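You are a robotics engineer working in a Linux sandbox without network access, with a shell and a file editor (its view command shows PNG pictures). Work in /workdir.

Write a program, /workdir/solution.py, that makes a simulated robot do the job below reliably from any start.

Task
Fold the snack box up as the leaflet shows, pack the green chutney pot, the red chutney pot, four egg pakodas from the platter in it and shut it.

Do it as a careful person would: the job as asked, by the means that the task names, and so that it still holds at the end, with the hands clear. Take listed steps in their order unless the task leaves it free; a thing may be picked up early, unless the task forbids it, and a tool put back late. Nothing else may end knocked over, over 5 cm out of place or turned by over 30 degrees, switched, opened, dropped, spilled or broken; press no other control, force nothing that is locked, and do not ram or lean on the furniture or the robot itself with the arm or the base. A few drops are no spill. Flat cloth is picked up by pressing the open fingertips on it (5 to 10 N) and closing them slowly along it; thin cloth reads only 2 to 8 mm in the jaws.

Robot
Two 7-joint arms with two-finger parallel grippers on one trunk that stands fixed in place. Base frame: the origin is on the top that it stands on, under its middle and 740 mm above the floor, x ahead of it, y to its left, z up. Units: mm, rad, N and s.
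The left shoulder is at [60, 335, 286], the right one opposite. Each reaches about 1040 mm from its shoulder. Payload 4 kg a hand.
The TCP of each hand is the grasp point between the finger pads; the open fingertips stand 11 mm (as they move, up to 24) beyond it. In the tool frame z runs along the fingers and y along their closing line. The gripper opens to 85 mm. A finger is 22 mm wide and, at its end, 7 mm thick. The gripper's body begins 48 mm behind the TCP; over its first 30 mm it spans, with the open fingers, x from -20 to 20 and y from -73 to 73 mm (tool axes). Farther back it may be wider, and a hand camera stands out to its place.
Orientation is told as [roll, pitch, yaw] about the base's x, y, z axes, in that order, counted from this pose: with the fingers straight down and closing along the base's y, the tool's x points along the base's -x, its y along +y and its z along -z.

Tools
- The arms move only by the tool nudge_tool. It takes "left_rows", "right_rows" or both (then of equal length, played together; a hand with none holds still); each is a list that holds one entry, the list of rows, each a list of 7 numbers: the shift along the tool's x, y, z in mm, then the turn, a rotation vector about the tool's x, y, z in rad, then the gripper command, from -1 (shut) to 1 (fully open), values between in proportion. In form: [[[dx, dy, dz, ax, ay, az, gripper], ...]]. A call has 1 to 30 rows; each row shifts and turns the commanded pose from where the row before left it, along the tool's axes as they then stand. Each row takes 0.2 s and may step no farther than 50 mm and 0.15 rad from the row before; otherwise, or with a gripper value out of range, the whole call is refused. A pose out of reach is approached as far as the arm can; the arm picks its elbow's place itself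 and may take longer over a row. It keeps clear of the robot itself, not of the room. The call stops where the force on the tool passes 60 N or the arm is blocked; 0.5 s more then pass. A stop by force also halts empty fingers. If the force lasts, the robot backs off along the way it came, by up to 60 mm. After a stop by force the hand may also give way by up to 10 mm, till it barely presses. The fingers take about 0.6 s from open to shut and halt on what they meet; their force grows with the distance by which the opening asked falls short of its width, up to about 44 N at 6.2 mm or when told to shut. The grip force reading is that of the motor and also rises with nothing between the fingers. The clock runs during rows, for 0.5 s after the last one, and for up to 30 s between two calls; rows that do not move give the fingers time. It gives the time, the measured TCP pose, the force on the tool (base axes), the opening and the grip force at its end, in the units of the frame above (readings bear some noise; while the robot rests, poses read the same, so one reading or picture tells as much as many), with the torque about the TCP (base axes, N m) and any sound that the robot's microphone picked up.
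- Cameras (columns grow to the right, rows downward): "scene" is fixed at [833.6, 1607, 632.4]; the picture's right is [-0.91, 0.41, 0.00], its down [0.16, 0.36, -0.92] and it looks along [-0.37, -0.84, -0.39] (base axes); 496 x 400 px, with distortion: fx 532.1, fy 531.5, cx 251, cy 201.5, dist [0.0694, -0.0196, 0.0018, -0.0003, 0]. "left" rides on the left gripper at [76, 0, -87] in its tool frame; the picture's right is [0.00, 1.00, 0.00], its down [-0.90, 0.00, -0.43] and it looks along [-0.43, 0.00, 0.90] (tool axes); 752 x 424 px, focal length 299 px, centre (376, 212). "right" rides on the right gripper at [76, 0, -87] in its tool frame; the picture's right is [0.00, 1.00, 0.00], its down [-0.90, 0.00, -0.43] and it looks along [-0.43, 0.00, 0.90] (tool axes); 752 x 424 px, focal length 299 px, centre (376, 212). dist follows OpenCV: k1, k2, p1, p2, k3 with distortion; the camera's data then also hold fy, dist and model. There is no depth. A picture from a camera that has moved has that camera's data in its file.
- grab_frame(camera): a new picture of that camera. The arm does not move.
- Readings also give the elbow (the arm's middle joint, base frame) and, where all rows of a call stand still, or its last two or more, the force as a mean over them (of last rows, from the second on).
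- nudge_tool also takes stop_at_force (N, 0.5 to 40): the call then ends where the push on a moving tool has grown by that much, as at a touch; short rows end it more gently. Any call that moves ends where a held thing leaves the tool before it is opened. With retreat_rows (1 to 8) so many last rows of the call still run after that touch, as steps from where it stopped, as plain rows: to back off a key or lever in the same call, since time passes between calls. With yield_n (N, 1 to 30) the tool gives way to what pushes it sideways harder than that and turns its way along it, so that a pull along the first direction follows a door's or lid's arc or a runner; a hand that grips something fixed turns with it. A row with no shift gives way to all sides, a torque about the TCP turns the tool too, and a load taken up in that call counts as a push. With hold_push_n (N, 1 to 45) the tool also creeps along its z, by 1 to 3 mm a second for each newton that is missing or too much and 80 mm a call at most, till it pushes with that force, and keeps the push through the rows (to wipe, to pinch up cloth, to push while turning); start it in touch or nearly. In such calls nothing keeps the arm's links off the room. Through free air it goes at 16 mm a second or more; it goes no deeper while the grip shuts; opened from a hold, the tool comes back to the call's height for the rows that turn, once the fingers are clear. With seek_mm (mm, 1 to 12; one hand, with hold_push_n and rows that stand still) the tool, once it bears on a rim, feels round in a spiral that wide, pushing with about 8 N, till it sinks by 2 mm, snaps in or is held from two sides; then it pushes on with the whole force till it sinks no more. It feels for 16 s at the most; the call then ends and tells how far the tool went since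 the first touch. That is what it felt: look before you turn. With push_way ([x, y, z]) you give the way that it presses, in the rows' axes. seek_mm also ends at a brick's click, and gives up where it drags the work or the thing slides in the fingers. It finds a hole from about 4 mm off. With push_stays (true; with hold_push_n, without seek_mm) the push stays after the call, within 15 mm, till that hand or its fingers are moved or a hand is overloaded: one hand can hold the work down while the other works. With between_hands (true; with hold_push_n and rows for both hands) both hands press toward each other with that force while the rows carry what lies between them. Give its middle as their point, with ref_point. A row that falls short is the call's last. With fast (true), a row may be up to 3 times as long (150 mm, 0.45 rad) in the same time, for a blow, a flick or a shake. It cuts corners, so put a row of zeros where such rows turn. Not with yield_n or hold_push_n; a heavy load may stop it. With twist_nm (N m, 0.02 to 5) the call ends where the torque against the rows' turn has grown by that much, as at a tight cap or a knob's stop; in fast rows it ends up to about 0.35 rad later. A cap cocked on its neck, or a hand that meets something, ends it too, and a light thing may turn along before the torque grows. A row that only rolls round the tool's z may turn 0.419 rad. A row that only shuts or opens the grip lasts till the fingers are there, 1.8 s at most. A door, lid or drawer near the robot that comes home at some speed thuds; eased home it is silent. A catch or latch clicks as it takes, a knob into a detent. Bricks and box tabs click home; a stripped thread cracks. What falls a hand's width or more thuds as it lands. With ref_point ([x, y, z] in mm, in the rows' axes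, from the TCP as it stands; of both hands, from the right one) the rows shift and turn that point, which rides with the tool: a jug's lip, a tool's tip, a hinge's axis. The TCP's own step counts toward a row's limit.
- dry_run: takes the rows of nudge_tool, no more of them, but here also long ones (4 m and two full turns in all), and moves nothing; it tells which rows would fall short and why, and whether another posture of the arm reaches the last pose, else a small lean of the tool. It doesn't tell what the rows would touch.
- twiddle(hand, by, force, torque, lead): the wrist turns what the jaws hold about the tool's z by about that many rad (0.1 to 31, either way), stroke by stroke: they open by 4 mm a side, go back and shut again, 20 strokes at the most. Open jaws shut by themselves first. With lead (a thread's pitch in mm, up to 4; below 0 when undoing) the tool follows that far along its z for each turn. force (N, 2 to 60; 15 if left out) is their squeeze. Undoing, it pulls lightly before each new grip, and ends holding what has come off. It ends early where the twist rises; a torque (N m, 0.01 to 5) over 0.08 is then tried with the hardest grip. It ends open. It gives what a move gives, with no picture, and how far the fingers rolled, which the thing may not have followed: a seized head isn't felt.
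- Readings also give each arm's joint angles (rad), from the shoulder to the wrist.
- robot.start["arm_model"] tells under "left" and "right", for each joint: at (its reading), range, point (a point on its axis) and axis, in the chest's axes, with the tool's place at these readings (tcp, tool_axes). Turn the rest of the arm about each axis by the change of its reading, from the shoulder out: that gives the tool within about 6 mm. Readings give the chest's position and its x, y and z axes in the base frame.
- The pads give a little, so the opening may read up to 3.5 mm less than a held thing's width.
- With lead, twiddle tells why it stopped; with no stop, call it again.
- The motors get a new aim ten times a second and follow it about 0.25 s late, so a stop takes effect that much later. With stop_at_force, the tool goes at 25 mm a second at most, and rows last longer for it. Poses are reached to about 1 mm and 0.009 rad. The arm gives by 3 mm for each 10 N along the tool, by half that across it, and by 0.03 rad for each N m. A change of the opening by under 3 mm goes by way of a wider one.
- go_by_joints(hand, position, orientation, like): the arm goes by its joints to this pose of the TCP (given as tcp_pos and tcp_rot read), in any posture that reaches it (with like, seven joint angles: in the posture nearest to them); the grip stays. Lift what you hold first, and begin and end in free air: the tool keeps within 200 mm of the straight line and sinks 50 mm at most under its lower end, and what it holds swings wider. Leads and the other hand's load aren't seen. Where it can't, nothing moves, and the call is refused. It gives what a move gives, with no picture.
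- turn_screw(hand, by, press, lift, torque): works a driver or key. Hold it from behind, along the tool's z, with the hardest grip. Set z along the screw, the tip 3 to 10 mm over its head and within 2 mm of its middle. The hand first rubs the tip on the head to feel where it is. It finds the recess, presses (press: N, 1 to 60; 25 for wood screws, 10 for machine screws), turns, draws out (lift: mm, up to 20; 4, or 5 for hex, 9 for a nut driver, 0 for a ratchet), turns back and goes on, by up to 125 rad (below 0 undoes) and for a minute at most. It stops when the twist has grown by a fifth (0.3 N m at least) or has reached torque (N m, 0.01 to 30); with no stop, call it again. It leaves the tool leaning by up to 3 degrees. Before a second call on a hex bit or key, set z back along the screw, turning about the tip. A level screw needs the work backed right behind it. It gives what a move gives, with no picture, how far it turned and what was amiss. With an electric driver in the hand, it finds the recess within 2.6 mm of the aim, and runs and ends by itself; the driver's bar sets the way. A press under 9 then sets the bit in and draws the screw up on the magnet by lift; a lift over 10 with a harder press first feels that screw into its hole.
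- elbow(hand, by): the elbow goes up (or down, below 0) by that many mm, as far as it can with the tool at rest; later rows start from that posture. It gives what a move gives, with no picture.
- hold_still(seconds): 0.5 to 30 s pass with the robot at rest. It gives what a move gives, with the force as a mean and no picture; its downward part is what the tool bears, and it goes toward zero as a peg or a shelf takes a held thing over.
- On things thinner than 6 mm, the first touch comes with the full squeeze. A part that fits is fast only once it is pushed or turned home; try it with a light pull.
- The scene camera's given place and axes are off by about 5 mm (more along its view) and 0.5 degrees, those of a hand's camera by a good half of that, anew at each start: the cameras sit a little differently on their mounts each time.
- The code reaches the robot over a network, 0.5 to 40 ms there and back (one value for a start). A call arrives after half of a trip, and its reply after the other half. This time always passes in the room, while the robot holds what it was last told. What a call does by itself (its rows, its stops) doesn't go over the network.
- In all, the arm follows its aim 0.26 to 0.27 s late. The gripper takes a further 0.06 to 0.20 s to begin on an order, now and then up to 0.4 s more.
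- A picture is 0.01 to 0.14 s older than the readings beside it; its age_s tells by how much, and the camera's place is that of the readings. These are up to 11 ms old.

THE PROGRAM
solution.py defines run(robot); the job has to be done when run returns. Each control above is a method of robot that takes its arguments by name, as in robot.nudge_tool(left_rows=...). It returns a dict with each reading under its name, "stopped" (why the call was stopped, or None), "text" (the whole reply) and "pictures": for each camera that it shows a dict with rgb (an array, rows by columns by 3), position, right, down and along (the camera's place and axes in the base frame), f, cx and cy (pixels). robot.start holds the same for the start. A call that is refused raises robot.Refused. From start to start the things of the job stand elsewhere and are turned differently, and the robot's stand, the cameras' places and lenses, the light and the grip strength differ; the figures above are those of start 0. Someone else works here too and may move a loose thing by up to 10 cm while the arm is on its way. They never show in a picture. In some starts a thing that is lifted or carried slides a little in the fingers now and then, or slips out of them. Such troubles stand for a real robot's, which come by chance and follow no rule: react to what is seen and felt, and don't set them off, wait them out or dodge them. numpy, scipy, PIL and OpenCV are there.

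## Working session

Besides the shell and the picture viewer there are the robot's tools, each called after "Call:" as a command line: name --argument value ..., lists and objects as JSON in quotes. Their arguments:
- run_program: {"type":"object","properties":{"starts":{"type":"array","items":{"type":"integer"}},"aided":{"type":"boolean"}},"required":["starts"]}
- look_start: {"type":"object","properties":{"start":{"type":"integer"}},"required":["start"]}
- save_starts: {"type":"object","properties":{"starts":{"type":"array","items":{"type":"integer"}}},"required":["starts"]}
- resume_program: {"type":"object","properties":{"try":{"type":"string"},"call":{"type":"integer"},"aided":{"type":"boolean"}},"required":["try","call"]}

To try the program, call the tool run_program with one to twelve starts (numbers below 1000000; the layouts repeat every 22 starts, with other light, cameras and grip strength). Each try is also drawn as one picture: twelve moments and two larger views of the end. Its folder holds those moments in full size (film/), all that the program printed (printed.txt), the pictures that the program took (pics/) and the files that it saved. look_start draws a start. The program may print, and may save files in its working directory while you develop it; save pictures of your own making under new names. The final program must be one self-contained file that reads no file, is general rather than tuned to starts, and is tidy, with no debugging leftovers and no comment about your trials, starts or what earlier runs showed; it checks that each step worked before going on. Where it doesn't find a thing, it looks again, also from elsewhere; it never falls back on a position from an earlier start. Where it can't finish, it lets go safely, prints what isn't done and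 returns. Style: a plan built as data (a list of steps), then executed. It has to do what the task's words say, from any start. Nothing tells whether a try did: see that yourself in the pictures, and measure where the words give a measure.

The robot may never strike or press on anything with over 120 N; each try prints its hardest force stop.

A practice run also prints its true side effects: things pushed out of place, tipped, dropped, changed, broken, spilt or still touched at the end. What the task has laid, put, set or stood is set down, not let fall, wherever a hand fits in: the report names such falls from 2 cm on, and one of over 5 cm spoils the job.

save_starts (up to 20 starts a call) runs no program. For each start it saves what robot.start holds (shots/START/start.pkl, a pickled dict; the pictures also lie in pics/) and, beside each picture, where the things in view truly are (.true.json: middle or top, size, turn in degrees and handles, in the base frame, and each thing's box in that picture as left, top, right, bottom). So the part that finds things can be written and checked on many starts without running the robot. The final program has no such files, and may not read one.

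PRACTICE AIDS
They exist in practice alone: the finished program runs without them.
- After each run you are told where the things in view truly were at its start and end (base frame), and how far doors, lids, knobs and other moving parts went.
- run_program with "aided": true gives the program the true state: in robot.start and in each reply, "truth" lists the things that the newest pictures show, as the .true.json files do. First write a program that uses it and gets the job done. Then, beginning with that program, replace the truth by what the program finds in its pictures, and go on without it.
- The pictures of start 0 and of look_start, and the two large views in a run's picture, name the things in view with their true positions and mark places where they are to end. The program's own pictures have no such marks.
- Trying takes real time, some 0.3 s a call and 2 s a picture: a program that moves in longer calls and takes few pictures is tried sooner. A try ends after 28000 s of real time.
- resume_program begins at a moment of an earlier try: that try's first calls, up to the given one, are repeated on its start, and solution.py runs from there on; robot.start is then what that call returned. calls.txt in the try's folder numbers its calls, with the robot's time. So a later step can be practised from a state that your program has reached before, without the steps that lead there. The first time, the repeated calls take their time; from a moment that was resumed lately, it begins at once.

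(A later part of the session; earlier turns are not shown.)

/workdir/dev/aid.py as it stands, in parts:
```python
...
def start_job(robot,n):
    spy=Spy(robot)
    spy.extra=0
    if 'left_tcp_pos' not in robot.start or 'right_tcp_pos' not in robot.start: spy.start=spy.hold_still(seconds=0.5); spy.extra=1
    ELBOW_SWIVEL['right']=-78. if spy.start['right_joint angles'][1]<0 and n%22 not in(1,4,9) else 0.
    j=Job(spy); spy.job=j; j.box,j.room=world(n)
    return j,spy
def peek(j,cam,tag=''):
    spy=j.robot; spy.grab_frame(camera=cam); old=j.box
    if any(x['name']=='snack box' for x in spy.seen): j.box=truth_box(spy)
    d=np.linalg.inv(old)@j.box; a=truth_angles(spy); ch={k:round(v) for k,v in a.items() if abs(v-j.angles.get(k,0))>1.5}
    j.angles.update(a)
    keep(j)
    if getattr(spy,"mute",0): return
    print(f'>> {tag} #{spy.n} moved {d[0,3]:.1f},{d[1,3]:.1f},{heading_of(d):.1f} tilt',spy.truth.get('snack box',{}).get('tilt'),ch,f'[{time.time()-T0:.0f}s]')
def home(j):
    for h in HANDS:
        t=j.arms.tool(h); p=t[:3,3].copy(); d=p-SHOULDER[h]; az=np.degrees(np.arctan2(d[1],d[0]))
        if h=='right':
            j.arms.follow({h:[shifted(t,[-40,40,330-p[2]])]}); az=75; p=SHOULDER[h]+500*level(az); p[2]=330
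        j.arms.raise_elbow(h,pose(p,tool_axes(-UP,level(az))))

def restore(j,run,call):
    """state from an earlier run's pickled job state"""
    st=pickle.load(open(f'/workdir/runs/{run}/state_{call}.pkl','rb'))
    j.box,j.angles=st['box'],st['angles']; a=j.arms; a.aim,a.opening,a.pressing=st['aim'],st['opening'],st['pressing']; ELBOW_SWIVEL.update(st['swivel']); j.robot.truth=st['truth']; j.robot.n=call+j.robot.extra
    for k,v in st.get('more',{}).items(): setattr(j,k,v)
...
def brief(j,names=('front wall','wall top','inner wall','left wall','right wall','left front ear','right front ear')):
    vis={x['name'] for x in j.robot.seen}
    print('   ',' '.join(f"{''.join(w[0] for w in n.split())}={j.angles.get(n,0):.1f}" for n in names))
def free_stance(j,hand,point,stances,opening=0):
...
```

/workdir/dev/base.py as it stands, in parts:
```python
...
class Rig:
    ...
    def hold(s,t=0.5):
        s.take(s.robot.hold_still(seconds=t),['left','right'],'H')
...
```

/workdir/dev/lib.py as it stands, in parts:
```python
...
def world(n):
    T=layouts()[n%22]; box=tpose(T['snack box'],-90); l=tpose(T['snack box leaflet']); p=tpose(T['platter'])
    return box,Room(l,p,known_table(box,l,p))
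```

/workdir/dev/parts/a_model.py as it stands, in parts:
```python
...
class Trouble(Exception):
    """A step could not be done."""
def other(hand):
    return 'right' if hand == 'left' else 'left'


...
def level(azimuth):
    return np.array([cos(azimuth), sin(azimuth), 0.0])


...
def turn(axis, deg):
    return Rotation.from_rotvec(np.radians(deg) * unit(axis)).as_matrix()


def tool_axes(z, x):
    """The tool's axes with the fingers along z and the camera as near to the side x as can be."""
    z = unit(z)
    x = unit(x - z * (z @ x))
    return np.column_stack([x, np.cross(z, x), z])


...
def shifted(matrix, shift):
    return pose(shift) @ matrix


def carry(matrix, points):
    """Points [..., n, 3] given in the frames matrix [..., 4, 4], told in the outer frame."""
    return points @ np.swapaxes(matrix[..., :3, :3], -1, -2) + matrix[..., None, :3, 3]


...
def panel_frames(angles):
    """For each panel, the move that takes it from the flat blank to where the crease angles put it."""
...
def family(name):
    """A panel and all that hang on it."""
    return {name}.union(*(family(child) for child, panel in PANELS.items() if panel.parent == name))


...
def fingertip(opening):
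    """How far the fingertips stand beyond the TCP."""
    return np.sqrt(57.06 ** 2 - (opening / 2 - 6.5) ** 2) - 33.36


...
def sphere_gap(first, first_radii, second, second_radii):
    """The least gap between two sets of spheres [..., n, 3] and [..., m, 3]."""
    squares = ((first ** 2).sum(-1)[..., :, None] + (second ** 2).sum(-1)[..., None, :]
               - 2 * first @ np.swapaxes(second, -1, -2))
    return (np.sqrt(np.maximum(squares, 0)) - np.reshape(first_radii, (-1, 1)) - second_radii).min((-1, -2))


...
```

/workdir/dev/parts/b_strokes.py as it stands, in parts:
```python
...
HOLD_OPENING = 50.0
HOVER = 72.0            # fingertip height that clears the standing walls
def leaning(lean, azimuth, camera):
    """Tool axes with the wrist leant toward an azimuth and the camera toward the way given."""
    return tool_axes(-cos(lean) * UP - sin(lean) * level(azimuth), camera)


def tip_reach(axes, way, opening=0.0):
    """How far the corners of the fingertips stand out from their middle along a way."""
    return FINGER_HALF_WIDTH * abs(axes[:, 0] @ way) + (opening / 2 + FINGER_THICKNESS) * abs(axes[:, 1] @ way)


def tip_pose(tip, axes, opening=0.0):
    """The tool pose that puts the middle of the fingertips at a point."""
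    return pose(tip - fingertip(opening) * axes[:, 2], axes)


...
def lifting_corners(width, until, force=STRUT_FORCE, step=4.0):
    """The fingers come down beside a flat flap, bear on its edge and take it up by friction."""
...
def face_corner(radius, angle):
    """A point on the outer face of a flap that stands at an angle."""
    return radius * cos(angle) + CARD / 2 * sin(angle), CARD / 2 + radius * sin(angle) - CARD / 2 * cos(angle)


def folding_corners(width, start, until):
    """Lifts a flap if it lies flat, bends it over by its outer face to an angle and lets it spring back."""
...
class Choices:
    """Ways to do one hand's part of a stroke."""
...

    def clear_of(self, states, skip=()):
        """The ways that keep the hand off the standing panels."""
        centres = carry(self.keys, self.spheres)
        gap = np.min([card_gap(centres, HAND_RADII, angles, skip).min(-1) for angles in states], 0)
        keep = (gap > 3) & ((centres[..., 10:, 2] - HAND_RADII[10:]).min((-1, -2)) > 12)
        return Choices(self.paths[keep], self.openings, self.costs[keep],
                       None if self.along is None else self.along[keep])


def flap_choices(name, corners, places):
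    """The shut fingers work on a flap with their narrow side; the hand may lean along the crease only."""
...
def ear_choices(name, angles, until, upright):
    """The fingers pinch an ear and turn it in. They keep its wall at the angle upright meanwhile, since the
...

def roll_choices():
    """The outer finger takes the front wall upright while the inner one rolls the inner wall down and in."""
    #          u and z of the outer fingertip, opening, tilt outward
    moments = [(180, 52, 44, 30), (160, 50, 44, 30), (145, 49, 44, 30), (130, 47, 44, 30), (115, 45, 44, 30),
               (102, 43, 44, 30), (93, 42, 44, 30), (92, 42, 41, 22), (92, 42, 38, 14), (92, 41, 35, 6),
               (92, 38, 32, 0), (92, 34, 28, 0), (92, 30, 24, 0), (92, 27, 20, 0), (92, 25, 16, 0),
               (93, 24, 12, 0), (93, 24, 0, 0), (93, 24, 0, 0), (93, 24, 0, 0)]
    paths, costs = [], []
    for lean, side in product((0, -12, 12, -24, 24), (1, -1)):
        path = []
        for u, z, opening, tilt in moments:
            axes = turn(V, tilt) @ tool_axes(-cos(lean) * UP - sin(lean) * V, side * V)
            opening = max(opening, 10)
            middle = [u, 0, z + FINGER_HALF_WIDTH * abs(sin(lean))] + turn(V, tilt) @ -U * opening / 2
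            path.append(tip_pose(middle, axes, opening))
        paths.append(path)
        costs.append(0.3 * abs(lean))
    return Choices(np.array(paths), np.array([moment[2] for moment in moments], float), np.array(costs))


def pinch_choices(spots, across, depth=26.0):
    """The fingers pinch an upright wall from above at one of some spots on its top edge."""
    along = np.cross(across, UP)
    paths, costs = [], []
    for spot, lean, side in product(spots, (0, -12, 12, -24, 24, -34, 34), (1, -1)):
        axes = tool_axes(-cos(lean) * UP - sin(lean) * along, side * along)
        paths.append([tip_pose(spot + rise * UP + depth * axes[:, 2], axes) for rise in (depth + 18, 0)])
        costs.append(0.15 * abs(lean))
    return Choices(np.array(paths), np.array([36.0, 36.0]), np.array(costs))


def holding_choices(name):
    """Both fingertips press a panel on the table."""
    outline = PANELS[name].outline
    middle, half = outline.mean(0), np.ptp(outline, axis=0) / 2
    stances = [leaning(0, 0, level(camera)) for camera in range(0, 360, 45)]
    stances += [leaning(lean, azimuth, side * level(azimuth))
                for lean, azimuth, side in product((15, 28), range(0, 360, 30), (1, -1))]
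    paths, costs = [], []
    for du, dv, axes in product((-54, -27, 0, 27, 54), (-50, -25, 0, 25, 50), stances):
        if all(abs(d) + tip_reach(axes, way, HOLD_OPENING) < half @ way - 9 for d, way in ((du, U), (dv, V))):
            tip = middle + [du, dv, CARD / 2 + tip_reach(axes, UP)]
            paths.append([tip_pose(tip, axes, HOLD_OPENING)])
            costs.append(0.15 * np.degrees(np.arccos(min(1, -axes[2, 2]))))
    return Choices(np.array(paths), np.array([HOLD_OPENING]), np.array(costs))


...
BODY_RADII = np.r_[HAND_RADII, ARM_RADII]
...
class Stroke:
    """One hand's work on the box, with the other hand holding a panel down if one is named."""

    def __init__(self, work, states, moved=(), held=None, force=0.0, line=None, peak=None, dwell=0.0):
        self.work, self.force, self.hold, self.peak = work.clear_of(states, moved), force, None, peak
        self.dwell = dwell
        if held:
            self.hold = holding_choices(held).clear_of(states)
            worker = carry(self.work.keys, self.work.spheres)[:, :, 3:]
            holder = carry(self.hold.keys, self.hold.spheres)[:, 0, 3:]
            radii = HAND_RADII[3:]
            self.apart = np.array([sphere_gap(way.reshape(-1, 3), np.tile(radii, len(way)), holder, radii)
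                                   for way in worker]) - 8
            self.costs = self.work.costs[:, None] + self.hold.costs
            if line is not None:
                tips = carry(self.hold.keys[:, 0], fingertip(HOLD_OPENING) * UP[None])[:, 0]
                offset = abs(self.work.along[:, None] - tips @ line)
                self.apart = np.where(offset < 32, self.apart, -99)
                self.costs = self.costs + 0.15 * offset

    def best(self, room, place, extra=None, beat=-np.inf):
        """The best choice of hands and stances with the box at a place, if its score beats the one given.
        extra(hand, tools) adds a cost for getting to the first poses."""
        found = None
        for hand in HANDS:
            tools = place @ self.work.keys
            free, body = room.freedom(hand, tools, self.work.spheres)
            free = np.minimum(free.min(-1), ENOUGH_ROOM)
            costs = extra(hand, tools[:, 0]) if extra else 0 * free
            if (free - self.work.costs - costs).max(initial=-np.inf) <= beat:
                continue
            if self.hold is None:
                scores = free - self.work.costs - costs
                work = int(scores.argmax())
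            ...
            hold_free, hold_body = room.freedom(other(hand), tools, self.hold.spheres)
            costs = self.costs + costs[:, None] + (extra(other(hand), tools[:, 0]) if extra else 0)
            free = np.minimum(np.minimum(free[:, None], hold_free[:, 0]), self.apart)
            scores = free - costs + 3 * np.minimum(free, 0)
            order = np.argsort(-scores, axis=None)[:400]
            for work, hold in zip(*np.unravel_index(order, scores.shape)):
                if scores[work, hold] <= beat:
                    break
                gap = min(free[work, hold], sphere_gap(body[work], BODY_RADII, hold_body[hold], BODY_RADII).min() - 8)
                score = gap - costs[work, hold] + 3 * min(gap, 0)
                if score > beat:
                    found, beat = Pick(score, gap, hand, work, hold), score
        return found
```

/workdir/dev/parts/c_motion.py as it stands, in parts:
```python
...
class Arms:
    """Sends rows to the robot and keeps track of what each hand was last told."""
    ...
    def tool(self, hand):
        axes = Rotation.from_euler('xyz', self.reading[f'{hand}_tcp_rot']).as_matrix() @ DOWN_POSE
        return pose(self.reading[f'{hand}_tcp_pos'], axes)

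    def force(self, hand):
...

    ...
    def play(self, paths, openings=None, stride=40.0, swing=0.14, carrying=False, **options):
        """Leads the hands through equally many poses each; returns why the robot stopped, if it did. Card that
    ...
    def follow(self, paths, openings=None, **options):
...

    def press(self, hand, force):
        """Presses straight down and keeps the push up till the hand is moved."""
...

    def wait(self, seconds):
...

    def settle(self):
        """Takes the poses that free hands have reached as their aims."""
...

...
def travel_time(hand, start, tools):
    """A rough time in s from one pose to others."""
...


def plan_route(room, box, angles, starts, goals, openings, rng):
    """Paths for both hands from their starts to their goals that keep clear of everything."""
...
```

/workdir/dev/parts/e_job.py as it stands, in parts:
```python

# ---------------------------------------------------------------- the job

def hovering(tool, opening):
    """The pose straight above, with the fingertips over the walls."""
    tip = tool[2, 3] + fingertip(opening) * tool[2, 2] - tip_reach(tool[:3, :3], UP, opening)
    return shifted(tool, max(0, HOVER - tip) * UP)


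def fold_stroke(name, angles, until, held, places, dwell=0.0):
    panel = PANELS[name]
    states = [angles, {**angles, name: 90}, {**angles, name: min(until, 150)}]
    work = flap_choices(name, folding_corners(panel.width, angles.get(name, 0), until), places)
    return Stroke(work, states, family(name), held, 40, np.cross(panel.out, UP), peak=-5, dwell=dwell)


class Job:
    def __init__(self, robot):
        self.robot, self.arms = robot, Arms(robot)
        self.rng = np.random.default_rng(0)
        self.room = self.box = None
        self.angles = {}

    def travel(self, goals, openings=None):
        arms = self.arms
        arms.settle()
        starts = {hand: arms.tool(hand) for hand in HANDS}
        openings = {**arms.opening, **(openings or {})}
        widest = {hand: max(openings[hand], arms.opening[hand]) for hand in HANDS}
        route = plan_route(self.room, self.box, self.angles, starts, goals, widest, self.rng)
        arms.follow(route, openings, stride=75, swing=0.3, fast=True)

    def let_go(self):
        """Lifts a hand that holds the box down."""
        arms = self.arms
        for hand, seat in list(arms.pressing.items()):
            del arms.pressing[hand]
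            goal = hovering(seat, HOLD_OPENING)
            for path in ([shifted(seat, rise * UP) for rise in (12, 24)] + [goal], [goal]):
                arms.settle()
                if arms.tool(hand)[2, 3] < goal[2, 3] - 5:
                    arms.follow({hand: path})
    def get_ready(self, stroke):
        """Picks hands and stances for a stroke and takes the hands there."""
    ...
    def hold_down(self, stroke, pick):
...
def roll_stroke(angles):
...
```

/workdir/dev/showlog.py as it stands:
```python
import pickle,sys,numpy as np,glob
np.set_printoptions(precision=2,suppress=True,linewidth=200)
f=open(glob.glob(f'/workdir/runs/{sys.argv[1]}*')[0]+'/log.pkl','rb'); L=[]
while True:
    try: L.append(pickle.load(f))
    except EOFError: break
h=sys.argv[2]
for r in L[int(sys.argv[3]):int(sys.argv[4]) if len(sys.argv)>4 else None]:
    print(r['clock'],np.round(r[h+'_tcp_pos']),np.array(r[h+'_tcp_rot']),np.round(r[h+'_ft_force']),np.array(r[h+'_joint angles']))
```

Call:
resume_program --try "028_start8" --call 111 --aided true

```text
start 8: the program ran to its end; ended at 281 s after 36 calls; force stops 0; side effects: wj box front is still touched; wj box roll is still touched; wj box inner is still touched; picture: runs/030_start8/film.png
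truly, at the start (base frame, mm): snack box middle [266.0, 394.0, 2.0], turned 112.0 degrees; green chutney pot middle [663.0, 569.0, 26.0], turned -129.0 degrees; snack box inside top [264.0, 394.0, 3.0], turned 112.0 degrees; red chutney pot middle [614.0, 508.0, 26.0], turned -129.0 degrees; egg pakoda middle [490.0, 610.0, 25.0], turned 121.0 degrees; egg pakoda middle [598.0, 622.0, 25.0], turned -169.0 degrees; egg pakoda middle [540.0, 670.0, 25.0], turned 51.0 degrees; egg pakoda middle [549.0, 562.0, 25.0], turned -99.0 degrees; snack box right front ear middle [334.0, 542.0, 2.0], turned to -0.0 degrees (shut 90.0, open 0.0); platter middle [578.0, 588.0, 6.0], turned -129.0 degrees; snack box inner wall middle [431.0, 459.0, 2.0], turned to -0.0 degrees (shut 90.0, open 0.0); snack box wall top middle [403.0, 449.0, 2.0], turned to -0.0 degrees (shut 90.0, open 0.0); snack box front wall middle [376.0, 438.0, 2.0], turned to -0.0 degrees (shut 90.0, open 0.0); snack box right side middle [224.0, 499.0, 2.0], turned to 0.0 degrees (shut 90.0, open 0.0); snack box left front ear middle [416.0, 332.0, 2.0], turned to -0.0 degrees (shut 90.0, open 0.0); snack box leaflet middle [442.0, 99.0, 133.0], turned -145.0 degrees
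truly, at the end (base frame, mm): snack box middle [270.0, 382.0, 2.0], turned 112.0 degrees; green chutney pot middle [663.0, 569.0, 26.0], turned -129.0 degrees; snack box inside top [268.0, 381.0, 3.0], turned 112.0 degrees; red chutney pot middle [614.0, 508.0, 26.0], turned -129.0 degrees; egg pakoda middle [490.0, 610.0, 25.0], turned 121.0 degrees; egg pakoda middle [598.0, 622.0, 25.0], turned -169.0 degrees; egg pakoda middle [540.0, 670.0, 25.0], turned 51.0 degrees; egg pakoda middle [549.0, 562.0, 25.0], turned -99.0 degrees; snack box wall top middle [352.0, 414.0, 56.0], turned to 71.0 degrees (shut 90.0, open 0.0); snack box inner wall middle [349.0, 413.0, 31.0], turned to 109.2 degrees (shut 90.0, open 0.0); snack box front wall middle [355.0, 416.0, 28.0], turned to 90.3 degrees (shut 90.0, open 0.0); snack box left front ear middle [374.0, 361.0, 29.0], turned to 89.8 degrees (shut 90.0, open 0.0); snack box right front ear middle [331.0, 467.0, 28.0], turned to 89.8 degrees (shut 90.0, open 0.0); snack box left side middle [302.0, 301.0, 28.0], turned to 88.5 degrees (shut 90.0, open 0.0); snack box right side middle [238.0, 462.0, 29.0], turned to 91.4 degrees (shut 90.0, open 0.0); snack box back wall middle [160.0, 338.0, 2.0], turned to -0.1 degrees (shut 90.0, open 0.0)
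truly, parts that move: snack box right front ear turns from 90 (shut) to 0 (open) degrees: -0 at the start, -0 to 90.1 on the way, 89.8 at the end; snack box inner wall turns from 90 (shut) to 0 (open) degrees: -0 at the start, -0 to 124.8 on the way, 109.2 at the end; snack box wall top turns from 90 (shut) to 0 (open) degrees: -0 at the start, -0 to 71 on the way, 71 at the end; snack box front wall turns from 90 (shut) to 0 (open) degrees: -0 at the start, -0 to 90.6 on the way, 90.3 at the end; snack box right side turns from 90 (shut) to 0 (open) degrees: 0 at the start, 0 to 92 on the way, 91.4 at the end; snack box left front ear turns from 90 (shut) to 0 (open) degrees: -0 at the start, -0 to 89.8 on the way, 89.8 at the end; snack box left side turns from 90 (shut) to 0 (open) degrees: 87.5 at the start, 87.5 to 88.5 on the way, 88.5 at the end; snack box left back ear turns from 90 (shut) to 0 (open) degrees: -43.3 at the start, -43.3 to -43.2 on the way, -43.2 at the end
#112 t249 | L 40,112,82 F-0,-0,-0 w0 de64 | R -24,-47,6 F-2,1,24 w52 de12 
#113 t251 | L 43,94,39 F3,9,1 w0 de64 | R -24,-49,6 F-3,-1,26 w52 de12 
    fw=50.9 wt=30.5 iw=82.4 lw=87.9 rw=92.0 lfe=85.7 rfe=88.8
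#115 t252 | L 37,115,81 F-0,0,0 w0 de63 | R -24,-47,6 F-2,-1,24 w52 de11 
    fw=50.9 wt=30.5 iw=82.4 lw=87.9 rw=91.9 lfe=85.7 rfe=88.8
#117 t253 | R -28,-48,24 F-1,0,1 w50 de8 stopped in row 4 (right hand): the held thing left the tool; the commanded pose is now the measured 
#118 t254 | R -29,-46,71 F1,0,-0 w50 de11 
#119 t256 | L 161,1,87 F-0,-0,-0 w44 de100 | R -26,-49,75 F0,-1,0 w50 de9 
    fw=85.3 wt=30.5 iw=82.2 lw=87.6 rw=91.9 lfe=85.7 rfe=89.5
    fw=88.8 wt=33.6 iw=87.1 lw=87.6 rw=91.9 lfe=85.7 rfe=89.6
    fw=89.3 wt=37.8 iw=102.5 lw=87.6 rw=91.8 lfe=85.7 rfe=89.6
    fw=89.4 wt=41.4 iw=116.2 lw=87.6 rw=91.7 lfe=85.7 rfe=89.6
#130 t267 | L 87,-0,24 F-1,-0,-1 w13 de76 | R -25,-49,6 F-3,1,25 w52 de16 stopped in row 2 (left hand): the held thing left the tool; the commanded pose is now the measured o
    fw=90.4 wt=50.4 iw=122.2 lw=87.8 rw=91.7 lfe=85.7 rfe=89.9
    fw=90.6 wt=56.4 iw=122.8 lw=87.9 rw=91.7 lfe=85.7 rfe=90.0
#135 t270 | R -27,-50,7 F1,-0,2 w50 de14 stopped in row 3 (right hand): the held thing left the tool; the commanded pose is now the measured 
#138 t273 | R 83,-62,68 F-0,-1,-0 w0 de26 
#139 t274 | L 88,0,24 F-0,-1,1 w12 de74 | R 83,-62,68 F-0,0,0 w0 de27 
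#140 t276 | R 83,-64,63 F-1,-0,3 w0 de31 stopped in row 5 (left hand): the held thing left the tool; the commanded pose is now the measured o
    fw=90.3 wt=60.8 iw=117.1 lw=88.2 rw=91.6 lfe=85.7 rfe=89.8
#142 t279 | R 82,-65,61 F-0,5,30 w0 de38 
    fw=90.0 wt=69.2 iw=109.2 lw=88.3 rw=91.6 lfe=85.7 rfe=89.6
#144 t280 | L 88,-0,24 F1,-0,0 w13 de77 | R 82,-65,61 F1,7,39 w0 de38 
    fw=89.9 wt=69.5 iw=108.9 lw=88.3 rw=91.6 lfe=85.7 rfe=89.6
#146 t281 | L 88,-0,24 F1,-0,-0 w9 de76 | R 81,-65,61 F-1,8,39 w0 de38 
    fw=90.3 wt=71.0 iw=109.2 lw=88.5 rw=91.4 lfe=85.7 rfe=89.8
```

```bash
cd /workdir; cat > solution.py <<'E'
exec(open('/workdir/dev/aid.py').read())
def run(robot):
    j,spy=start_job(robot,8); restore(j,'028_start8',111); a=j.arms; spy.mute=1; spy.quiet=True
    B=lambda *x:j.box[:3,:3]@np.array(x,float)
    for sv in (1,-1):
        T=free_stance(j,'left',(65,112*sv,80),[tool_axes(-cos(l)*UP-sin(l)*U,s*V) for s in (1,-1) for l in (0,12,24)]); j.travel({'left':T},{'left':0})
        a.follow({'left':[shifted(T,B(0,0,-42)),shifted(T,B(0,-21*sv,-42)),shifted(T,B(0,-21*sv,-42)),shifted(T,B(0,0,-42)),T]}); peek(j,'scene'); brief(j)
    st=roll_stroke(j.angles); pick=j.get_ready(st); j.hold_down(st,pick)
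    path,op=j.box@st.work.paths[pick.work],st.work.openings; cuts=[12,16]
    for x,y in zip([0]+cuts,cuts+[len(path)]):
        a.play({'left':path[x:y]},{'left':op[x:y]}); peek(j,'scene'); brief(j)
    j.let_go()
    T=free_stance(j,'right',(84,-62,78),[leaning(30,az,level(c)) for az in (-90,-110) for c in range(0,360,45)])
    j.travel({'right':T},{'right':0}); spy.quiet=False
    a.follow({'right':[shifted(T,-18*UP)]}); a.pressing['right']=T
    a.follow({'left':[a.aim['left']]*3},{'left':10}); a.wait(0.5)
    for f in (15,30,44):
        a.press('right',f); peek(j,'scene'); brief(j)
    a.follow({'left':[a.aim['left']]*3},{'left':0}); peek(j,'scene'); brief(j)
E
```

```text
(no output)
```

Call:
resume_program --try "028_start8" --call 111 --aided true

```text
start 8: the program ran to its end; ended at 284 s after 32 calls; force stops 0; side effects: wj box front is still touched; wj box inner is still touched; wj box left side is still touched; picture: runs/031_start8/film.png
truly, at the start (base frame, mm): snack box middle [266.0, 394.0, 2.0], turned 112.0 degrees; green chutney pot middle [663.0, 569.0, 26.0], turned -129.0 degrees; snack box inside top [264.0, 394.0, 3.0], turned 112.0 degrees; red chutney pot middle [614.0, 508.0, 26.0], turned -129.0 degrees; egg pakoda middle [490.0, 610.0, 25.0], turned 121.0 degrees; egg pakoda middle [598.0, 622.0, 25.0], turned -169.0 degrees; egg pakoda middle [540.0, 670.0, 25.0], turned 51.0 degrees; egg pakoda middle [549.0, 562.0, 25.0], turned -99.0 degrees; snack box right front ear middle [334.0, 542.0, 2.0], turned to -0.0 degrees (shut 90.0, open 0.0); platter middle [578.0, 588.0, 6.0], turned -129.0 degrees; snack box inner wall middle [431.0, 459.0, 2.0], turned to -0.0 degrees (shut 90.0, open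 0.0); snack box wall top middle [403.0, 449.0, 2.0], turned to -0.0 degrees (shut 90.0, open 0.0); snack box front wall middle [376.0, 438.0, 2.0], turned to -0.0 degrees (shut 90.0, open 0.0); snack box right side middle [224.0, 499.0, 2.0], turned to 0.0 degrees (shut 90.0, open 0.0); snack box left front ear middle [416.0, 332.0, 2.0], turned to -0.0 degrees (shut 90.0, open 0.0); snack box leaflet middle [442.0, 99.0, 133.0], turned -145.0 degrees
truly, at the end (base frame, mm): snack box middle [273.0, 379.0, 4.0], turned 113.0 degrees; green chutney pot middle [663.0, 569.0, 26.0], turned -129.0 degrees; snack box inside top [271.0, 378.0, 5.0], turned 113.0 degrees; red chutney pot middle [614.0, 508.0, 26.0], turned -129.0 degrees; egg pakoda middle [490.0, 610.0, 25.0], turned 121.0 degrees; egg pakoda middle [598.0, 622.0, 25.0], turned -169.0 degrees; egg pakoda middle [540.0, 670.0, 25.0], turned 51.0 degrees; egg pakoda middle [549.0, 562.0, 25.0], turned -99.0 degrees; snack box wall top middle [354.0, 413.0, 59.0], turned to 59.9 degrees (shut 90.0, open 0.0); snack box inner wall middle [352.0, 412.0, 34.0], turned to 119.6 degrees (shut 90.0, open 0.0); snack box front wall middle [357.0, 415.0, 31.0], turned to 90.5 degrees (shut 90.0, open 0.0); snack box right front ear middle [332.0, 465.0, 31.0], turned to 90.0 degrees (shut 90.0, open 0.0); snack box left side middle [308.0, 299.0, 28.0], turned to 90.3 degrees (shut 90.0, open 0.0); snack box right side middle [239.0, 457.0, 33.0], turned to 91.7 degrees (shut 90.0, open 0.0); snack box back wall middle [164.0, 332.0, 4.0], turned to 0.6 degrees (shut 90.0, open 0.0); snack box right back ear middle [131.0, 433.0, 34.0], turned to -44.9 degrees (shut 90.0, open 0.0)
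truly, parts that move: snack box right front ear turns from 90 (shut) to 0 (open) degrees: -0 at the start, -0 to 90.1 on the way, 90 at the end; snack box inner wall turns from 90 (shut) to 0 (open) degrees: -0 at the start, -0 to 125.9 on the way, 119.6 at the end; snack box wall top turns from 90 (shut) to 0 (open) degrees: -0 at the start, -0 to 59.9 on the way, 59.9 at the end; snack box front wall turns from 90 (shut) to 0 (open) degrees: -0 at the start, -0 to 90.6 on the way, 90.5 at the end; snack box right side turns from 90 (shut) to 0 (open) degrees: 0 at the start, 0 to 91.9 on the way, 91.7 at the end; snack box left front ear turns from 90 (shut) to 0 (open) degrees: -0 at the start, -0 to 90.1 on the way, 90 at the end; snack box left side turns from 90 (shut) to 0 (open) degrees: 87.9 at the start, 87.9 to 91.9 on the way, 90.3 at the end; snack box left back ear turns from 90 (shut) to 0 (open) degrees: -43.3 at the start, -43.3 to -43.2 on the way, -43.2 at the end
    fw=51.8 wt=30.5 iw=82.4 lw=87.9 rw=91.9 lfe=85.6 rfe=89.0
    fw=51.0 wt=30.5 iw=82.4 lw=91.9 rw=91.9 lfe=88.8 rfe=89.0
#118 t256 | R -28,-51,18 F0,1,3 w50 de10 stopped in row 4 (right hand): the held thing left the tool; the commanded pose is now the measured 
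    fw=89.5 wt=38.1 iw=103.2 lw=91.8 rw=91.9 lfe=89.6 rfe=89.6
#125 t266 | L 85,3,25 F-2,2,-1 w15 de79 | R -25,-21,8 F-3,3,26 w52 de40 stopped in row 4 (left hand): the held thing left the tool; the commanded pose is now the measured o
    fw=90.6 wt=46.4 iw=125.9 lw=91.7 rw=91.9 lfe=90.1 rfe=90.1
    fw=90.6 wt=54.5 iw=124.4 lw=91.8 rw=91.9 lfe=90.0 rfe=90.0
#130 t269 | R -26,-27,10 F1,-0,1 w50 de34 stopped in row 3 (right hand): the held thing left the tool; the commanded pose is now the measured 
#133 t272 | R 85,-62,65 F0,-1,-0 w0 de28 
#134 t273 | L 91,2,24 F1,-1,0 w13 de72 | R 84,-62,65 F0,-0,1 w0 de28 
#135 t274 | L 91,2,24 F-0,0,0 w12 de72 | R 84,-62,65 F0,1,1 w0 de28 
#136 t275 | R 81,-65,55 F-2,1,11 w0 de32 
    fw=90.5 wt=50.8 iw=123.3 lw=91.7 rw=91.7 lfe=90.0 rfe=90.0
#138 t277 | R 75,-65,51 F-1,0,-0 w0 de34 stopped in row 5 (left hand): the held thing left the tool; the commanded pose is now the measured o
    fw=90.3 wt=55.9 iw=119.7 lw=91.6 rw=91.6 lfe=89.9 rfe=89.9
#140 t278 | R 72,-65,42 F2,9,17 w0 de38 
    fw=90.5 wt=58.8 iw=120.6 lw=91.6 rw=91.6 lfe=90.0 rfe=90.0
#142 t284 | L 88,1,26 F1,-5,6 w9 de73 | R 71,-64,36 F2,14,25 w0 de35 
    fw=90.5 wt=59.9 iw=119.6 lw=90.3 rw=91.7 lfe=90.0 rfe=90.0
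```

```bash
cd /workdir; ls runs/031_start8 | grep state | tr '\n' ' '; cat > solution.py <<'E'
exec(open('/workdir/dev/aid.py').read())
def run(robot):
    j,spy=start_job(robot,8); restore(j,'031_start8',129); a=j.arms; spy.mute=1; spy.quiet=True
    j.let_go(); peek(j,'scene'); brief(j)
    print(carry(np.linalg.inv(j.box),a.tool('left')[None,:3,3]))
    T=free_stance(j,'right',(89,-58,78),[tool_axes(-cos(l)*UP+sin(l)*V,s*U) for s in (1,-1) for l in (28,)])
    j.travel({'right':T},{'right':0}); spy.quiet=False
    a.follow({'right':[shifted(T,-18*UP)]}); a.pressing['right']=T
    for f in (15,30,44):
        a.press('right',f); peek(j,'scene'); brief(j)
    a.follow({'left':[a.aim['left']]*3},{'left':12}); a.wait(0.5); peek(j,'scene'); brief(j)
    a.follow({'left':[a.aim['left']]*3},{'left':0}); peek(j,'scene'); brief(j)
    a.follow({'left':[a.aim['left']]*3},{'left':24}); a.wait(0.5); peek(j,'scene'); brief(j)
E
```

```text
state_114.pkl state_117.pkl state_124.pkl state_127.pkl state_129.pkl state_137.pkl state_139.pkl state_141.pkl state_143.pkl 
```

Call:
resume_program --try "031_start8" --call 129 --aided true

```text
start 8: the program ran to its end; ended at 285 s after 19 calls; force stops 0; side effects: wj box roll is still touched; wj box inner is still touched; picture: runs/032_start8/film.png
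truly, at the start (base frame, mm): snack box middle [266.0, 394.0, 2.0], turned 112.0 degrees; green chutney pot middle [663.0, 569.0, 26.0], turned -129.0 degrees; snack box inside top [264.0, 394.0, 3.0], turned 112.0 degrees; red chutney pot middle [614.0, 508.0, 26.0], turned -129.0 degrees; egg pakoda middle [490.0, 610.0, 25.0], turned 121.0 degrees; egg pakoda middle [598.0, 622.0, 25.0], turned -169.0 degrees; egg pakoda middle [540.0, 670.0, 25.0], turned 51.0 degrees; egg pakoda middle [549.0, 562.0, 25.0], turned -99.0 degrees; snack box right front ear middle [334.0, 542.0, 2.0], turned to -0.0 degrees (shut 90.0, open 0.0); platter middle [578.0, 588.0, 6.0], turned -129.0 degrees; snack box inner wall middle [431.0, 459.0, 2.0], turned to -0.0 degrees (shut 90.0, open 0.0); snack box wall top middle [403.0, 449.0, 2.0], turned to -0.0 degrees (shut 90.0, open 0.0); snack box front wall middle [376.0, 438.0, 2.0], turned to -0.0 degrees (shut 90.0, open 0.0); snack box right side middle [224.0, 499.0, 2.0], turned to 0.0 degrees (shut 90.0, open 0.0); snack box left front ear middle [416.0, 332.0, 2.0], turned to -0.0 degrees (shut 90.0, open 0.0); snack box leaflet middle [442.0, 99.0, 133.0], turned -145.0 degrees
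truly, at the end (base frame, mm): snack box middle [273.0, 383.0, 2.0], turned 113.0 degrees; green chutney pot middle [663.0, 569.0, 26.0], turned -129.0 degrees; snack box inside top [271.0, 382.0, 3.0], turned 113.0 degrees; red chutney pot middle [614.0, 508.0, 26.0], turned -129.0 degrees; egg pakoda middle [490.0, 610.0, 25.0], turned 121.0 degrees; egg pakoda middle [598.0, 622.0, 25.0], turned -169.0 degrees; egg pakoda middle [540.0, 670.0, 25.0], turned 51.0 degrees; egg pakoda middle [549.0, 562.0, 25.0], turned -99.0 degrees; snack box wall top middle [355.0, 418.0, 57.0], turned to 47.5 degrees (shut 90.0, open 0.0); snack box inner wall middle [346.0, 414.0, 34.0], turned to 116.0 degrees (shut 90.0, open 0.0); snack box front wall middle [357.0, 419.0, 28.0], turned to 89.5 degrees (shut 90.0, open 0.0); snack box right front ear middle [332.0, 470.0, 27.0], turned to 89.6 degrees (shut 90.0, open 0.0); snack box left side middle [307.0, 304.0, 28.0], turned to 91.7 degrees (shut 90.0, open 0.0); snack box right side middle [239.0, 462.0, 28.0], turned to 91.7 degrees (shut 90.0, open 0.0); snack box back wall middle [164.0, 337.0, 2.0], turned to -0.0 degrees (shut 90.0, open 0.0); snack box right back ear middle [131.0, 438.0, 29.0], turned to -44.9 degrees (shut 90.0, open 0.0)
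truly, parts that move: snack box right front ear turns from 90 (shut) to 0 (open) degrees: -0 at the start, -0 to 90.1 on the way, 89.6 at the end; snack box inner wall turns from 90 (shut) to 0 (open) degrees: -0 at the start, -0 to 125.9 on the way, 116 at the end; snack box wall top turns from 90 (shut) to 0 (open) degrees: -0 at the start, -0 to 58.7 on the way, 47.5 at the end; snack box front wall turns from 90 (shut) to 0 (open) degrees: -0 at the start, -0 to 90.6 on the way, 89.5 at the end; snack box right side turns from 90 (shut) to 0 (open) degrees: 0 at the start, 0 to 91.9 on the way, 91.7 at the end; snack box left front ear turns from 90 (shut) to 0 (open) degrees: -0 at the start, -0 to 90.1 on the way, 89.6 at the end; snack box left side turns from 90 (shut) to 0 (open) degrees: 87.9 at the start, 87.9 to 91.9 on the way, 91.7 at the end; snack box left back ear turns from 90 (shut) to 0 (open) degrees: -43.3 at the start, -43.3 to -43.2 on the way, -43.2 at the end
#130 t269 | R -26,-23,8 F-1,-0,1 w50 de37 stopped in row 3 (right hand): the held thing left the tool; the commanded pose is now the measured 
    fw=90.6 wt=56.9 iw=122.4 lw=91.7 rw=91.7 lfe=90.0 rfe=90.0
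[[88.1  2.8 48. ]]
#134 t273 | R 83,-52,74 F-23,-6,13 w0 de5 
#135 t275 | R 91,-62,60 F0,-0,9 w0 de5 
    fw=90.5 wt=57.9 iw=121.5 lw=91.7 rw=91.7 lfe=90.0 rfe=90.0
#137 t276 | R 89,-64,60 F-2,2,29 w0 de7 
    fw=90.5 wt=58.3 iw=121.1 lw=91.7 rw=91.7 lfe=90.0 rfe=90.0
#139 t278 | R 89,-64,61 F-2,-0,3 w0 de3 stopped in row 5 (right hand): the arm was blocked; the commanded pose is now the measured one stops so far: 1
    fw=90.5 wt=58.6 iw=120.8 lw=91.7 rw=91.7 lfe=89.9 rfe=89.9
#141 t280 | L 88,2,24 F1,1,0 w13 de71 | R 90,-64,62 F-0,1,4 w0 de3  stops so far: 1
#142 t281 | L 88,2,24 F0,2,-0 w13 de71 | R 90,-64,62 F-1,1,4 w0 de3  stops so far: 1
    fw=90.5 wt=48.6 iw=123.7 lw=91.7 rw=91.7 lfe=90.0 rfe=90.0
#144 t282 | L 86,3,24 F2,0,1 w9 de75 | R 88,-63,61 F-2,1,3 w0 de2  stops so far: 1
    fw=90.6 wt=55.9 iw=123.3 lw=91.7 rw=91.7 lfe=90.0 rfe=90.0
#146 t284 | L 88,3,24 F-0,-1,1 w24 de76 | R 90,-64,62 F1,1,3 w0 de1  stops so far: 1
#147 t285 | L 88,3,24 F-1,1,0 w24 de76 | R 90,-64,62 F2,0,4 w0 de1  stops so far: 1
    fw=89.5 wt=47.5 iw=116.0 lw=91.7 rw=91.7 lfe=89.6 rfe=89.6
```

```bash
cd /workdir; python dev/showlog.py 032 right 1 9; ls runs/032_start8/film
```

```text
269.6 [257. 343.  96.] [ 0.   -0.48  1.96] [-1. -0.  1.] [-1.54 -1.25 -1.83  1.22 -1.66  1.43 -1.57]
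272.3 [369. 353. 100.] [-0.49  0.02 -2.71] [-17. -11.   1.] [-1.8  -1.37 -1.67  0.87 -1.85  1.58 -0.05]
273.0 [371. 355.  95.] [-0.51  0.05 -2.72] [-19. -14.  13.] [-1.79 -1.38 -1.67  0.92 -1.87  1.55 -0.  ]
274.6 [383. 350.  81.] [-0.5   0.01 -2.74] [0. 0. 9.] [-1.84 -1.4  -1.69  0.86 -1.86  1.56 -0.05]
276.1 [384. 349.  80.] [-0.53  0.01 -2.73] [-2.  1. 29.] [-1.83 -1.4  -1.7   0.89 -1.88  1.56 -0.01]
278.2 [384. 349.  81.] [-0.55  0.02 -2.73] [-2. -1.  3.] [-1.83 -1.4  -1.72  0.92 -1.89  1.56  0.02]
279.8 [385. 349.  82.] [-0.55  0.02 -2.73] [-1.  1.  4.] [-1.83 -1.4  -1.71  0.92 -1.89  1.55  0.02]
280.8 [385. 349.  82.] [-0.55  0.02 -2.73] [-1.  1.  4.] [-1.83 -1.4  -1.71  0.92 -1.89  1.55  0.02]
00_248s.png
01_261s.png
02_268s.png
03_270s.png
04_275s.png
05_276s.png
06_276s.png
07_278s.png
08_281s.png
09_282s.png
10_285s.png
11_285s.png
```

```bash
cd /workdir; cp $(ls runs/032_start8/film/*.png | tail -1) /tmp/v.png
```

```text
(no output)
```

View /tmp/v.png

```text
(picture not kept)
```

```bash
cd /workdir; python - <<'E'
p='dev/parts/b_strokes.py'; s=open(p).read()
a=s.index("def roll_choices"); b=s.index("def pinch_choices")
s=s[:a]+'''def roll_choices():
    """The outer finger takes the front wall upright while the inner one rolls the inner wall down and in."""
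    #          u and z of the outer fingertip, opening, tilt outward
    moments = [(180, 52, 44, 30), (160, 50, 44, 30), (145, 49, 44, 30), (130, 47, 44, 30), (115, 45, 44, 30),
               (102, 43, 44, 30), (93, 42, 44, 30), (92, 42, 41, 22), (92, 42, 38, 14), (92, 41, 35, 6),
               (92, 38, 32, 0), (92, 34, 28, 0), (92, 30, 24, 0), (92, 27, 20, 0), (92, 25, 16, 0), (93, 24, 12, 0),
               (93, 24, 12, 0)]
    paths, costs = [], []
    for v, lean, side in product((0, -25, 25, -48, 48), (0, -12, 12, -24, 24), (1, -1)):
        path = []
        for u, z, opening, tilt in moments:
            axes = turn(V, tilt) @ tool_axes(-cos(lean) * UP - sin(lean) * V, side * V)
            middle = [u, v, z + FINGER_HALF_WIDTH * abs(sin(lean))] + turn(V, tilt) @ -U * opening / 2
            path.append(tip_pose(middle, axes, opening))
        paths.append(path)
        costs.append(0.2 * abs(lean))
    return Choices(np.array(paths), np.array([moment[2] for moment in moments], float), np.array(costs))


def seating_choices():
    """The shut fingers press on the top of the rolled front wall, with their lower edge across it."""
    paths, costs = [], []
    for v, lean, camera in product((-68, -50, -30, 30, 50, 68), (0, -12, 12, -22, 22, -32, 32), (U, -U, V, -V)):
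        axes = tool_axes(-cos(lean) * UP - sin(lean) * V, camera)
        paths.append([tip_pose([87, v, 60 + tip_reach(axes, UP)], axes)])
        costs.append(0.2 * abs(lean) + 3 * abs(camera @ V))
    return Choices(np.array(paths), np.zeros(1), np.array(costs))


'''+s[b:]
s=s.replace('''def holding_choices(name):''','''def holding_choices(name='floor'):''')
s=s.replace('''    def clear_of(self''','''    def only(self, keep):
        return Choices(self.paths[keep], self.openings, self.costs[keep],
                       None if self.along is None else self.along[keep])

    def clear_of(self''')
s=s.replace('''        keep = (gap > 3) & ((centres[..., 10:, 2] - HAND_RADII[10:]).min((-1, -2)) > 12)
        return Choices(self.paths[keep], self.openings, self.costs[keep],
                       None if self.along is None else self.along[keep])
''','''        return self.only((gap > 3) & ((centres[..., 10:, 2] - HAND_RADII[10:]).min((-1, -2)) > 12))
''')
s=s.replace('''    def __init__(self, work, states, moved=(), held=None, force=0.0, line=None, peak=None, dwell=0.0):
        self.work, self.force, self.hold, self.peak = work.clear_of(states, moved), force, None, peak
        self.dwell = dwell
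        if held:
            self.hold = holding_choices(held).clear_of(states)
''','''    def __init__(self, work, hold=None, force=0.0, line=None, peak=None, dwell=0.0, hands=HANDS):
        self.work, self.hold, self.force, self.peak, self.dwell, self.hands = work, hold, force, peak, dwell, hands
        if hold:
''')
s=s.replace("        for hand in HANDS:\n            tools = place @ self.work.keys","        for hand in self.hands:\n            tools = place @ self.work.keys")
s=s.replace("tips = carry(self.hold.keys[:, 0], fingertip(HOLD_OPENING) * UP[None])[:, 0]","tips = carry(hold.keys[:, 0], fingertip(hold.openings[0]) * UP[None])[:, 0]")
open(p,'w').write(s)

p='dev/parts/e_job.py'
open(p,'w').write('''

# ---------------------------------------------------------------- the job

def hovering(tool, opening):
    """The pose straight above, with the fingertips over the walls."""
    tip = tool[2, 3] + fingertip(opening) * tool[2, 2] - tip_reach(tool[:3, :3], UP, opening)
    return shifted(tool, max(0, HOVER - tip) * UP)


def flap_stroke(name, corners, states, held, force, places, **more):
    work = flap_choices(name, corners, places).clear_of(states, family(name))
    return Stroke(work, holding_choices(held).clear_of(states), force, np.cross(PANELS[name].out, UP), **more)


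def fold_stroke(name, angles, until, held, places, dwell=0.0):
    states = [angles, {**angles, name: 90}, {**angles, name: min(until, 150)}]
    corners = folding_corners(PANELS[name].width, angles.get(name, 0), until)
    return flap_stroke(name, corners, states, held, 38, places, peak=-5, dwell=dwell)


def nudge_stroke(name, angles):
    """Presses a standing side wall home."""
    corners = [(22, 64), (22, 38), (8, 38), (-5, 38), (-5, 38), (16, 38), (18, 64)]
    return flap_stroke(name, corners, [angles], 'floor', 25, (-54, -27, 0, 27, 54))


def ear_stroke(name, angles, until, dwell=8.0):
    states = [angles, {**angles, name: 90}]
    work = ear_choices(name, angles, until, 84 if 'front' in name else 90).clear_of(states, {name, PANELS[name].parent})
    return Stroke(work, holding_choices().clear_of(states), 20, peak=-6, dwell=dwell)


def front_wall_stroke(angles):
    """Takes the front wall up by the fold at its top, coming from outside the standing inner wall."""
    outside = carry(panel_frames(angles)['inner wall'], PANELS['inner wall'].outline)[:, 0].max() - 91.4 + 14
    corners = [(outside, 40), (outside, 4), (68, 1), *lifting_corners(59.5, 48, 14)[3:]]
    corners += [(59.5 * cos(angle) - 4, height * 41) for angle, height in ((58, 0.82), (68, 0.86), (79, 0.93))]
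    corners += [face_corner(40, angle) for angle in (90, 96, 102, 102, 102, 85, 65, 45, 25)] + [(58, 40), (62, HOVER)]
    return flap_stroke('front wall', corners, [angles, {**angles, 'front wall': 90}], 'floor', 35, (-50, -25, 0, 25, 50))


def seat_stroke(angles):
    """The fork that has rolled the inner wall in, with the other hand on top of the wall."""
    work = roll_choices().clear_of([angles], family('front wall'))
    return Stroke(work, seating_choices(), 32, rest=-1)


class Job:
    def __init__(self, robot):
        self.robot, self.arms = robot, Arms(robot)
        self.rng = np.random.default_rng(0)
        self.room = self.box = None
        self.angles = {}

    def travel(self, goals, openings=None):
        arms = self.arms
        arms.settle()
        starts = {hand: arms.tool(hand) for hand in HANDS}
        openings = {**arms.opening, **(openings or {})}
        widest = {hand: max(openings[hand], arms.opening[hand]) for hand in HANDS}
        route = plan_route(self.room, self.box, self.angles, starts, goals, widest, self.rng)
        arms.follow(route, openings, stride=75, swing=0.3, fast=True)

    def let_go(self):
        """Lifts a hand that holds the box down."""
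        arms = self.arms
        for hand, seat in list(arms.pressing.items()):
            del arms.pressing[hand]
            goal = shifted(hovering(seat, arms.opening[hand]), 8 * UP)
            for path in ([shifted(seat, 14 * UP), goal], [goal]):
                arms.settle()
                if arms.tool(hand)[2, 3] < goal[2, 3] - 8:
                    arms.follow({hand: path})

    def effort(self, hand, tools):
        """What it costs to get to some poses; a hand that presses there already is best left."""
        seat = self.arms.pressing.get(hand, self.arms.tool(hand))
        stays = abs(tools - seat)[:, :3].max(1) @ [40, 40, 40, 1] < 6
        return np.where(stays, -3, 1.5 * travel_time(hand, seat, tools))

    def choose(self, stroke):
        pick = stroke.best(self.room, self.box, self.effort)
        if pick is None or pick.room < -6:
            raise Trouble('the hands have no room there')
        return pick

    def get_ready(self, stroke):
        """Picks hands and stances for a stroke and takes the hands there."""
        pick = self.choose(stroke)
        worker, holder = pick.hand, other(pick.hand)
        openings = {worker: stroke.work.openings[0]}
        goals = {worker: hovering(self.box @ stroke.work.paths[pick.work, 0], openings[worker])}
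        if stroke.hold:
            seat = self.box @ stroke.hold.paths[pick.hold, 0]
            if holder not in self.arms.pressing or self.effort(holder, seat[None])[0] >= 0:
                openings[holder] = stroke.hold.openings[0]
                goals[holder] = hovering(seat, openings[holder])
        if holder in goals or not stroke.hold:
            self.let_go()
        self.travel(goals, openings)
        return pick

    def hold_down(self, stroke, pick):
        arms, holder = self.arms, other(pick.hand)
        if holder not in arms.pressing:
            arms.settle()
            seat = self.box @ stroke.hold.paths[pick.hold, 0]
            arms.follow({holder: [shifted(seat, rise * UP) for rise in (12, 4, -2)]})
            arms.pressing[holder] = seat
        if abs(arms.force(holder)[2] - stroke.force) > 0.15 * stroke.force:
            arms.press(holder, stroke.force)
        if arms.force(holder)[2] < 0.6 * stroke.force:
            raise Trouble('the holding hand finds nothing to press on')

    def perform(self, stroke):
        pick = self.get_ready(stroke)
        self.hold_down(stroke, pick)
        hand, path, openings = pick.hand, self.box @ stroke.work.paths[pick.work], stroke.work.openings
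        self.arms.follow({hand: path[:stroke.peak]}, {hand: openings[:stroke.peak]})
        if stroke.peak:
            if not openings.any():
                self.push_home(hand)
            if stroke.dwell:
                self.arms.wait(stroke.dwell)
            self.arms.follow({hand: path[stroke.peak:]}, {hand: openings[stroke.peak:]})
        return pick

    def push_home(self, hand):
        """Makes up for the arm's give, till the fingertip stands where it was sent."""
        arms, tip = self.arms, fingertip(0) * UP[None]
        wanted = carry(arms.aim[hand], tip)[0]
        for _ in range(3):
            missing = wanted - carry(arms.tool(hand), tip)[0]
            if np.linalg.norm(missing) < 1.8 or np.linalg.norm(arms.force(hand)) > 28:
                break
            arms.follow({hand: [shifted(arms.aim[hand], 1.3 * missing)]})

    def roll_front(self):
        """Rolls the inner wall over the ears and presses its tabs into their slots."""
        arms, seat = self.arms, seat_stroke(self.angles)
        pick = self.choose(seat)
        fork, presser = pick.hand, other(pick.hand)
        states = [self.angles, {**self.angles, 'front wall': 90}]
        self.perform(Stroke(seat.work.only([pick.work]), holding_choices().clear_of(states), 25, hands=[fork]))
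        self.angles.update({'front wall': 90, 'wall top': 60, 'inner wall': 118})
        self.let_go()
        self.travel({presser: hovering(self.box @ seat.hold.paths[pick.hold, 0], 0)}, {presser: 0})
        self.hold_down(seat, pick)
        return fork, presser
''')
p='dev/parts/b_strokes.py'; s=open(p).read()
s=s.replace("dwell=0.0, hands=HANDS):","dwell=0.0, hands=HANDS, rest=None):")
s=s.replace('''            worker = carry(self.work.keys, self.work.spheres)[:, :, 3:]
''','''            self.shared = slice(rest, None)
            worker = carry(self.work.keys, self.work.spheres)[:, self.shared, 3:]
''')
s=s.replace("sphere_gap(body[work], BODY_RADII, hold_body[hold], BODY_RADII).min() - 8)","\n                          sphere_gap(body[work, self.shared], BODY_RADII, hold_body[hold], BODY_RADII).min() - 8)").replace("gap = min(free[work, hold], \n","gap = min(free[work, hold],\n")
open(p,'w').write(s)
E
python - <<'E'
exec(open('/workdir/dev/lib.py').read())
ELBOW_SWIVEL['right']=-78
a={'left wall':92,'right wall':92,'left front ear':88,'right front ear':88,'left back ear':-44,'right back ear':-44,'front wall':45,'inner wall':82}
s=seat_stroke(a)
for n in range(22):
    box,room=world(n); p=s.best(room,box); print(n,(p.hand,round(p.room),round(p.score)) if p else None,end='; ')
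E
cat > solution.py <<'E'
exec(open('/workdir/dev/aid.py').read())
def run(robot):
    j,spy=start_job(robot,8); restore(j,'031_start8',117); a=j.arms; spy.mute=1
    f,p=j.roll_front(); peek(j,'scene'); brief(j)
    a.follow({f:[a.aim[f]]*3},{f:0}); peek(j,'scene'); brief(j)
    a.press(p,44); peek(j,'scene'); brief(j)
    a.follow({f:[a.aim[f]]*3},{f:13}); a.wait(0.5); peek(j,'scene'); brief(j)
    a.follow({f:[a.aim[f]]*3},{f:0}); peek(j,'scene'); brief(j)
    j.let_go()
    a.follow({f:[a.aim[f]]*3},{f:30}); a.wait(0.5); peek(j,'scene'); brief(j)
E
```

```text
0 ('left', -2, -14); 1 ('left', -4, -20); 2 ('left', -67, -275); 3 ('left', -145, -587); 4 ('left', -2, -14); 5 ('left', 21, 12); 6 ('left', 22, 13); 7 ('left', 10, 4); 8 ('left', 22, 13); 9 ('right', -31, -134); 10 ('left', -75, -307); 11 ('left', -81, -329); 12 ('left', -12, -53); 13 ('left', 22, 13); 14 ('left', -52, -216); 15 ('left', -60, -247); 16 ('left', -91, -371); 17 ('left', -47, -194); 18 ('left', -94, -382); 19 ('left', -10, -48); 20 ('left', -30, -127); 21 ('left', 22, 13); 
```

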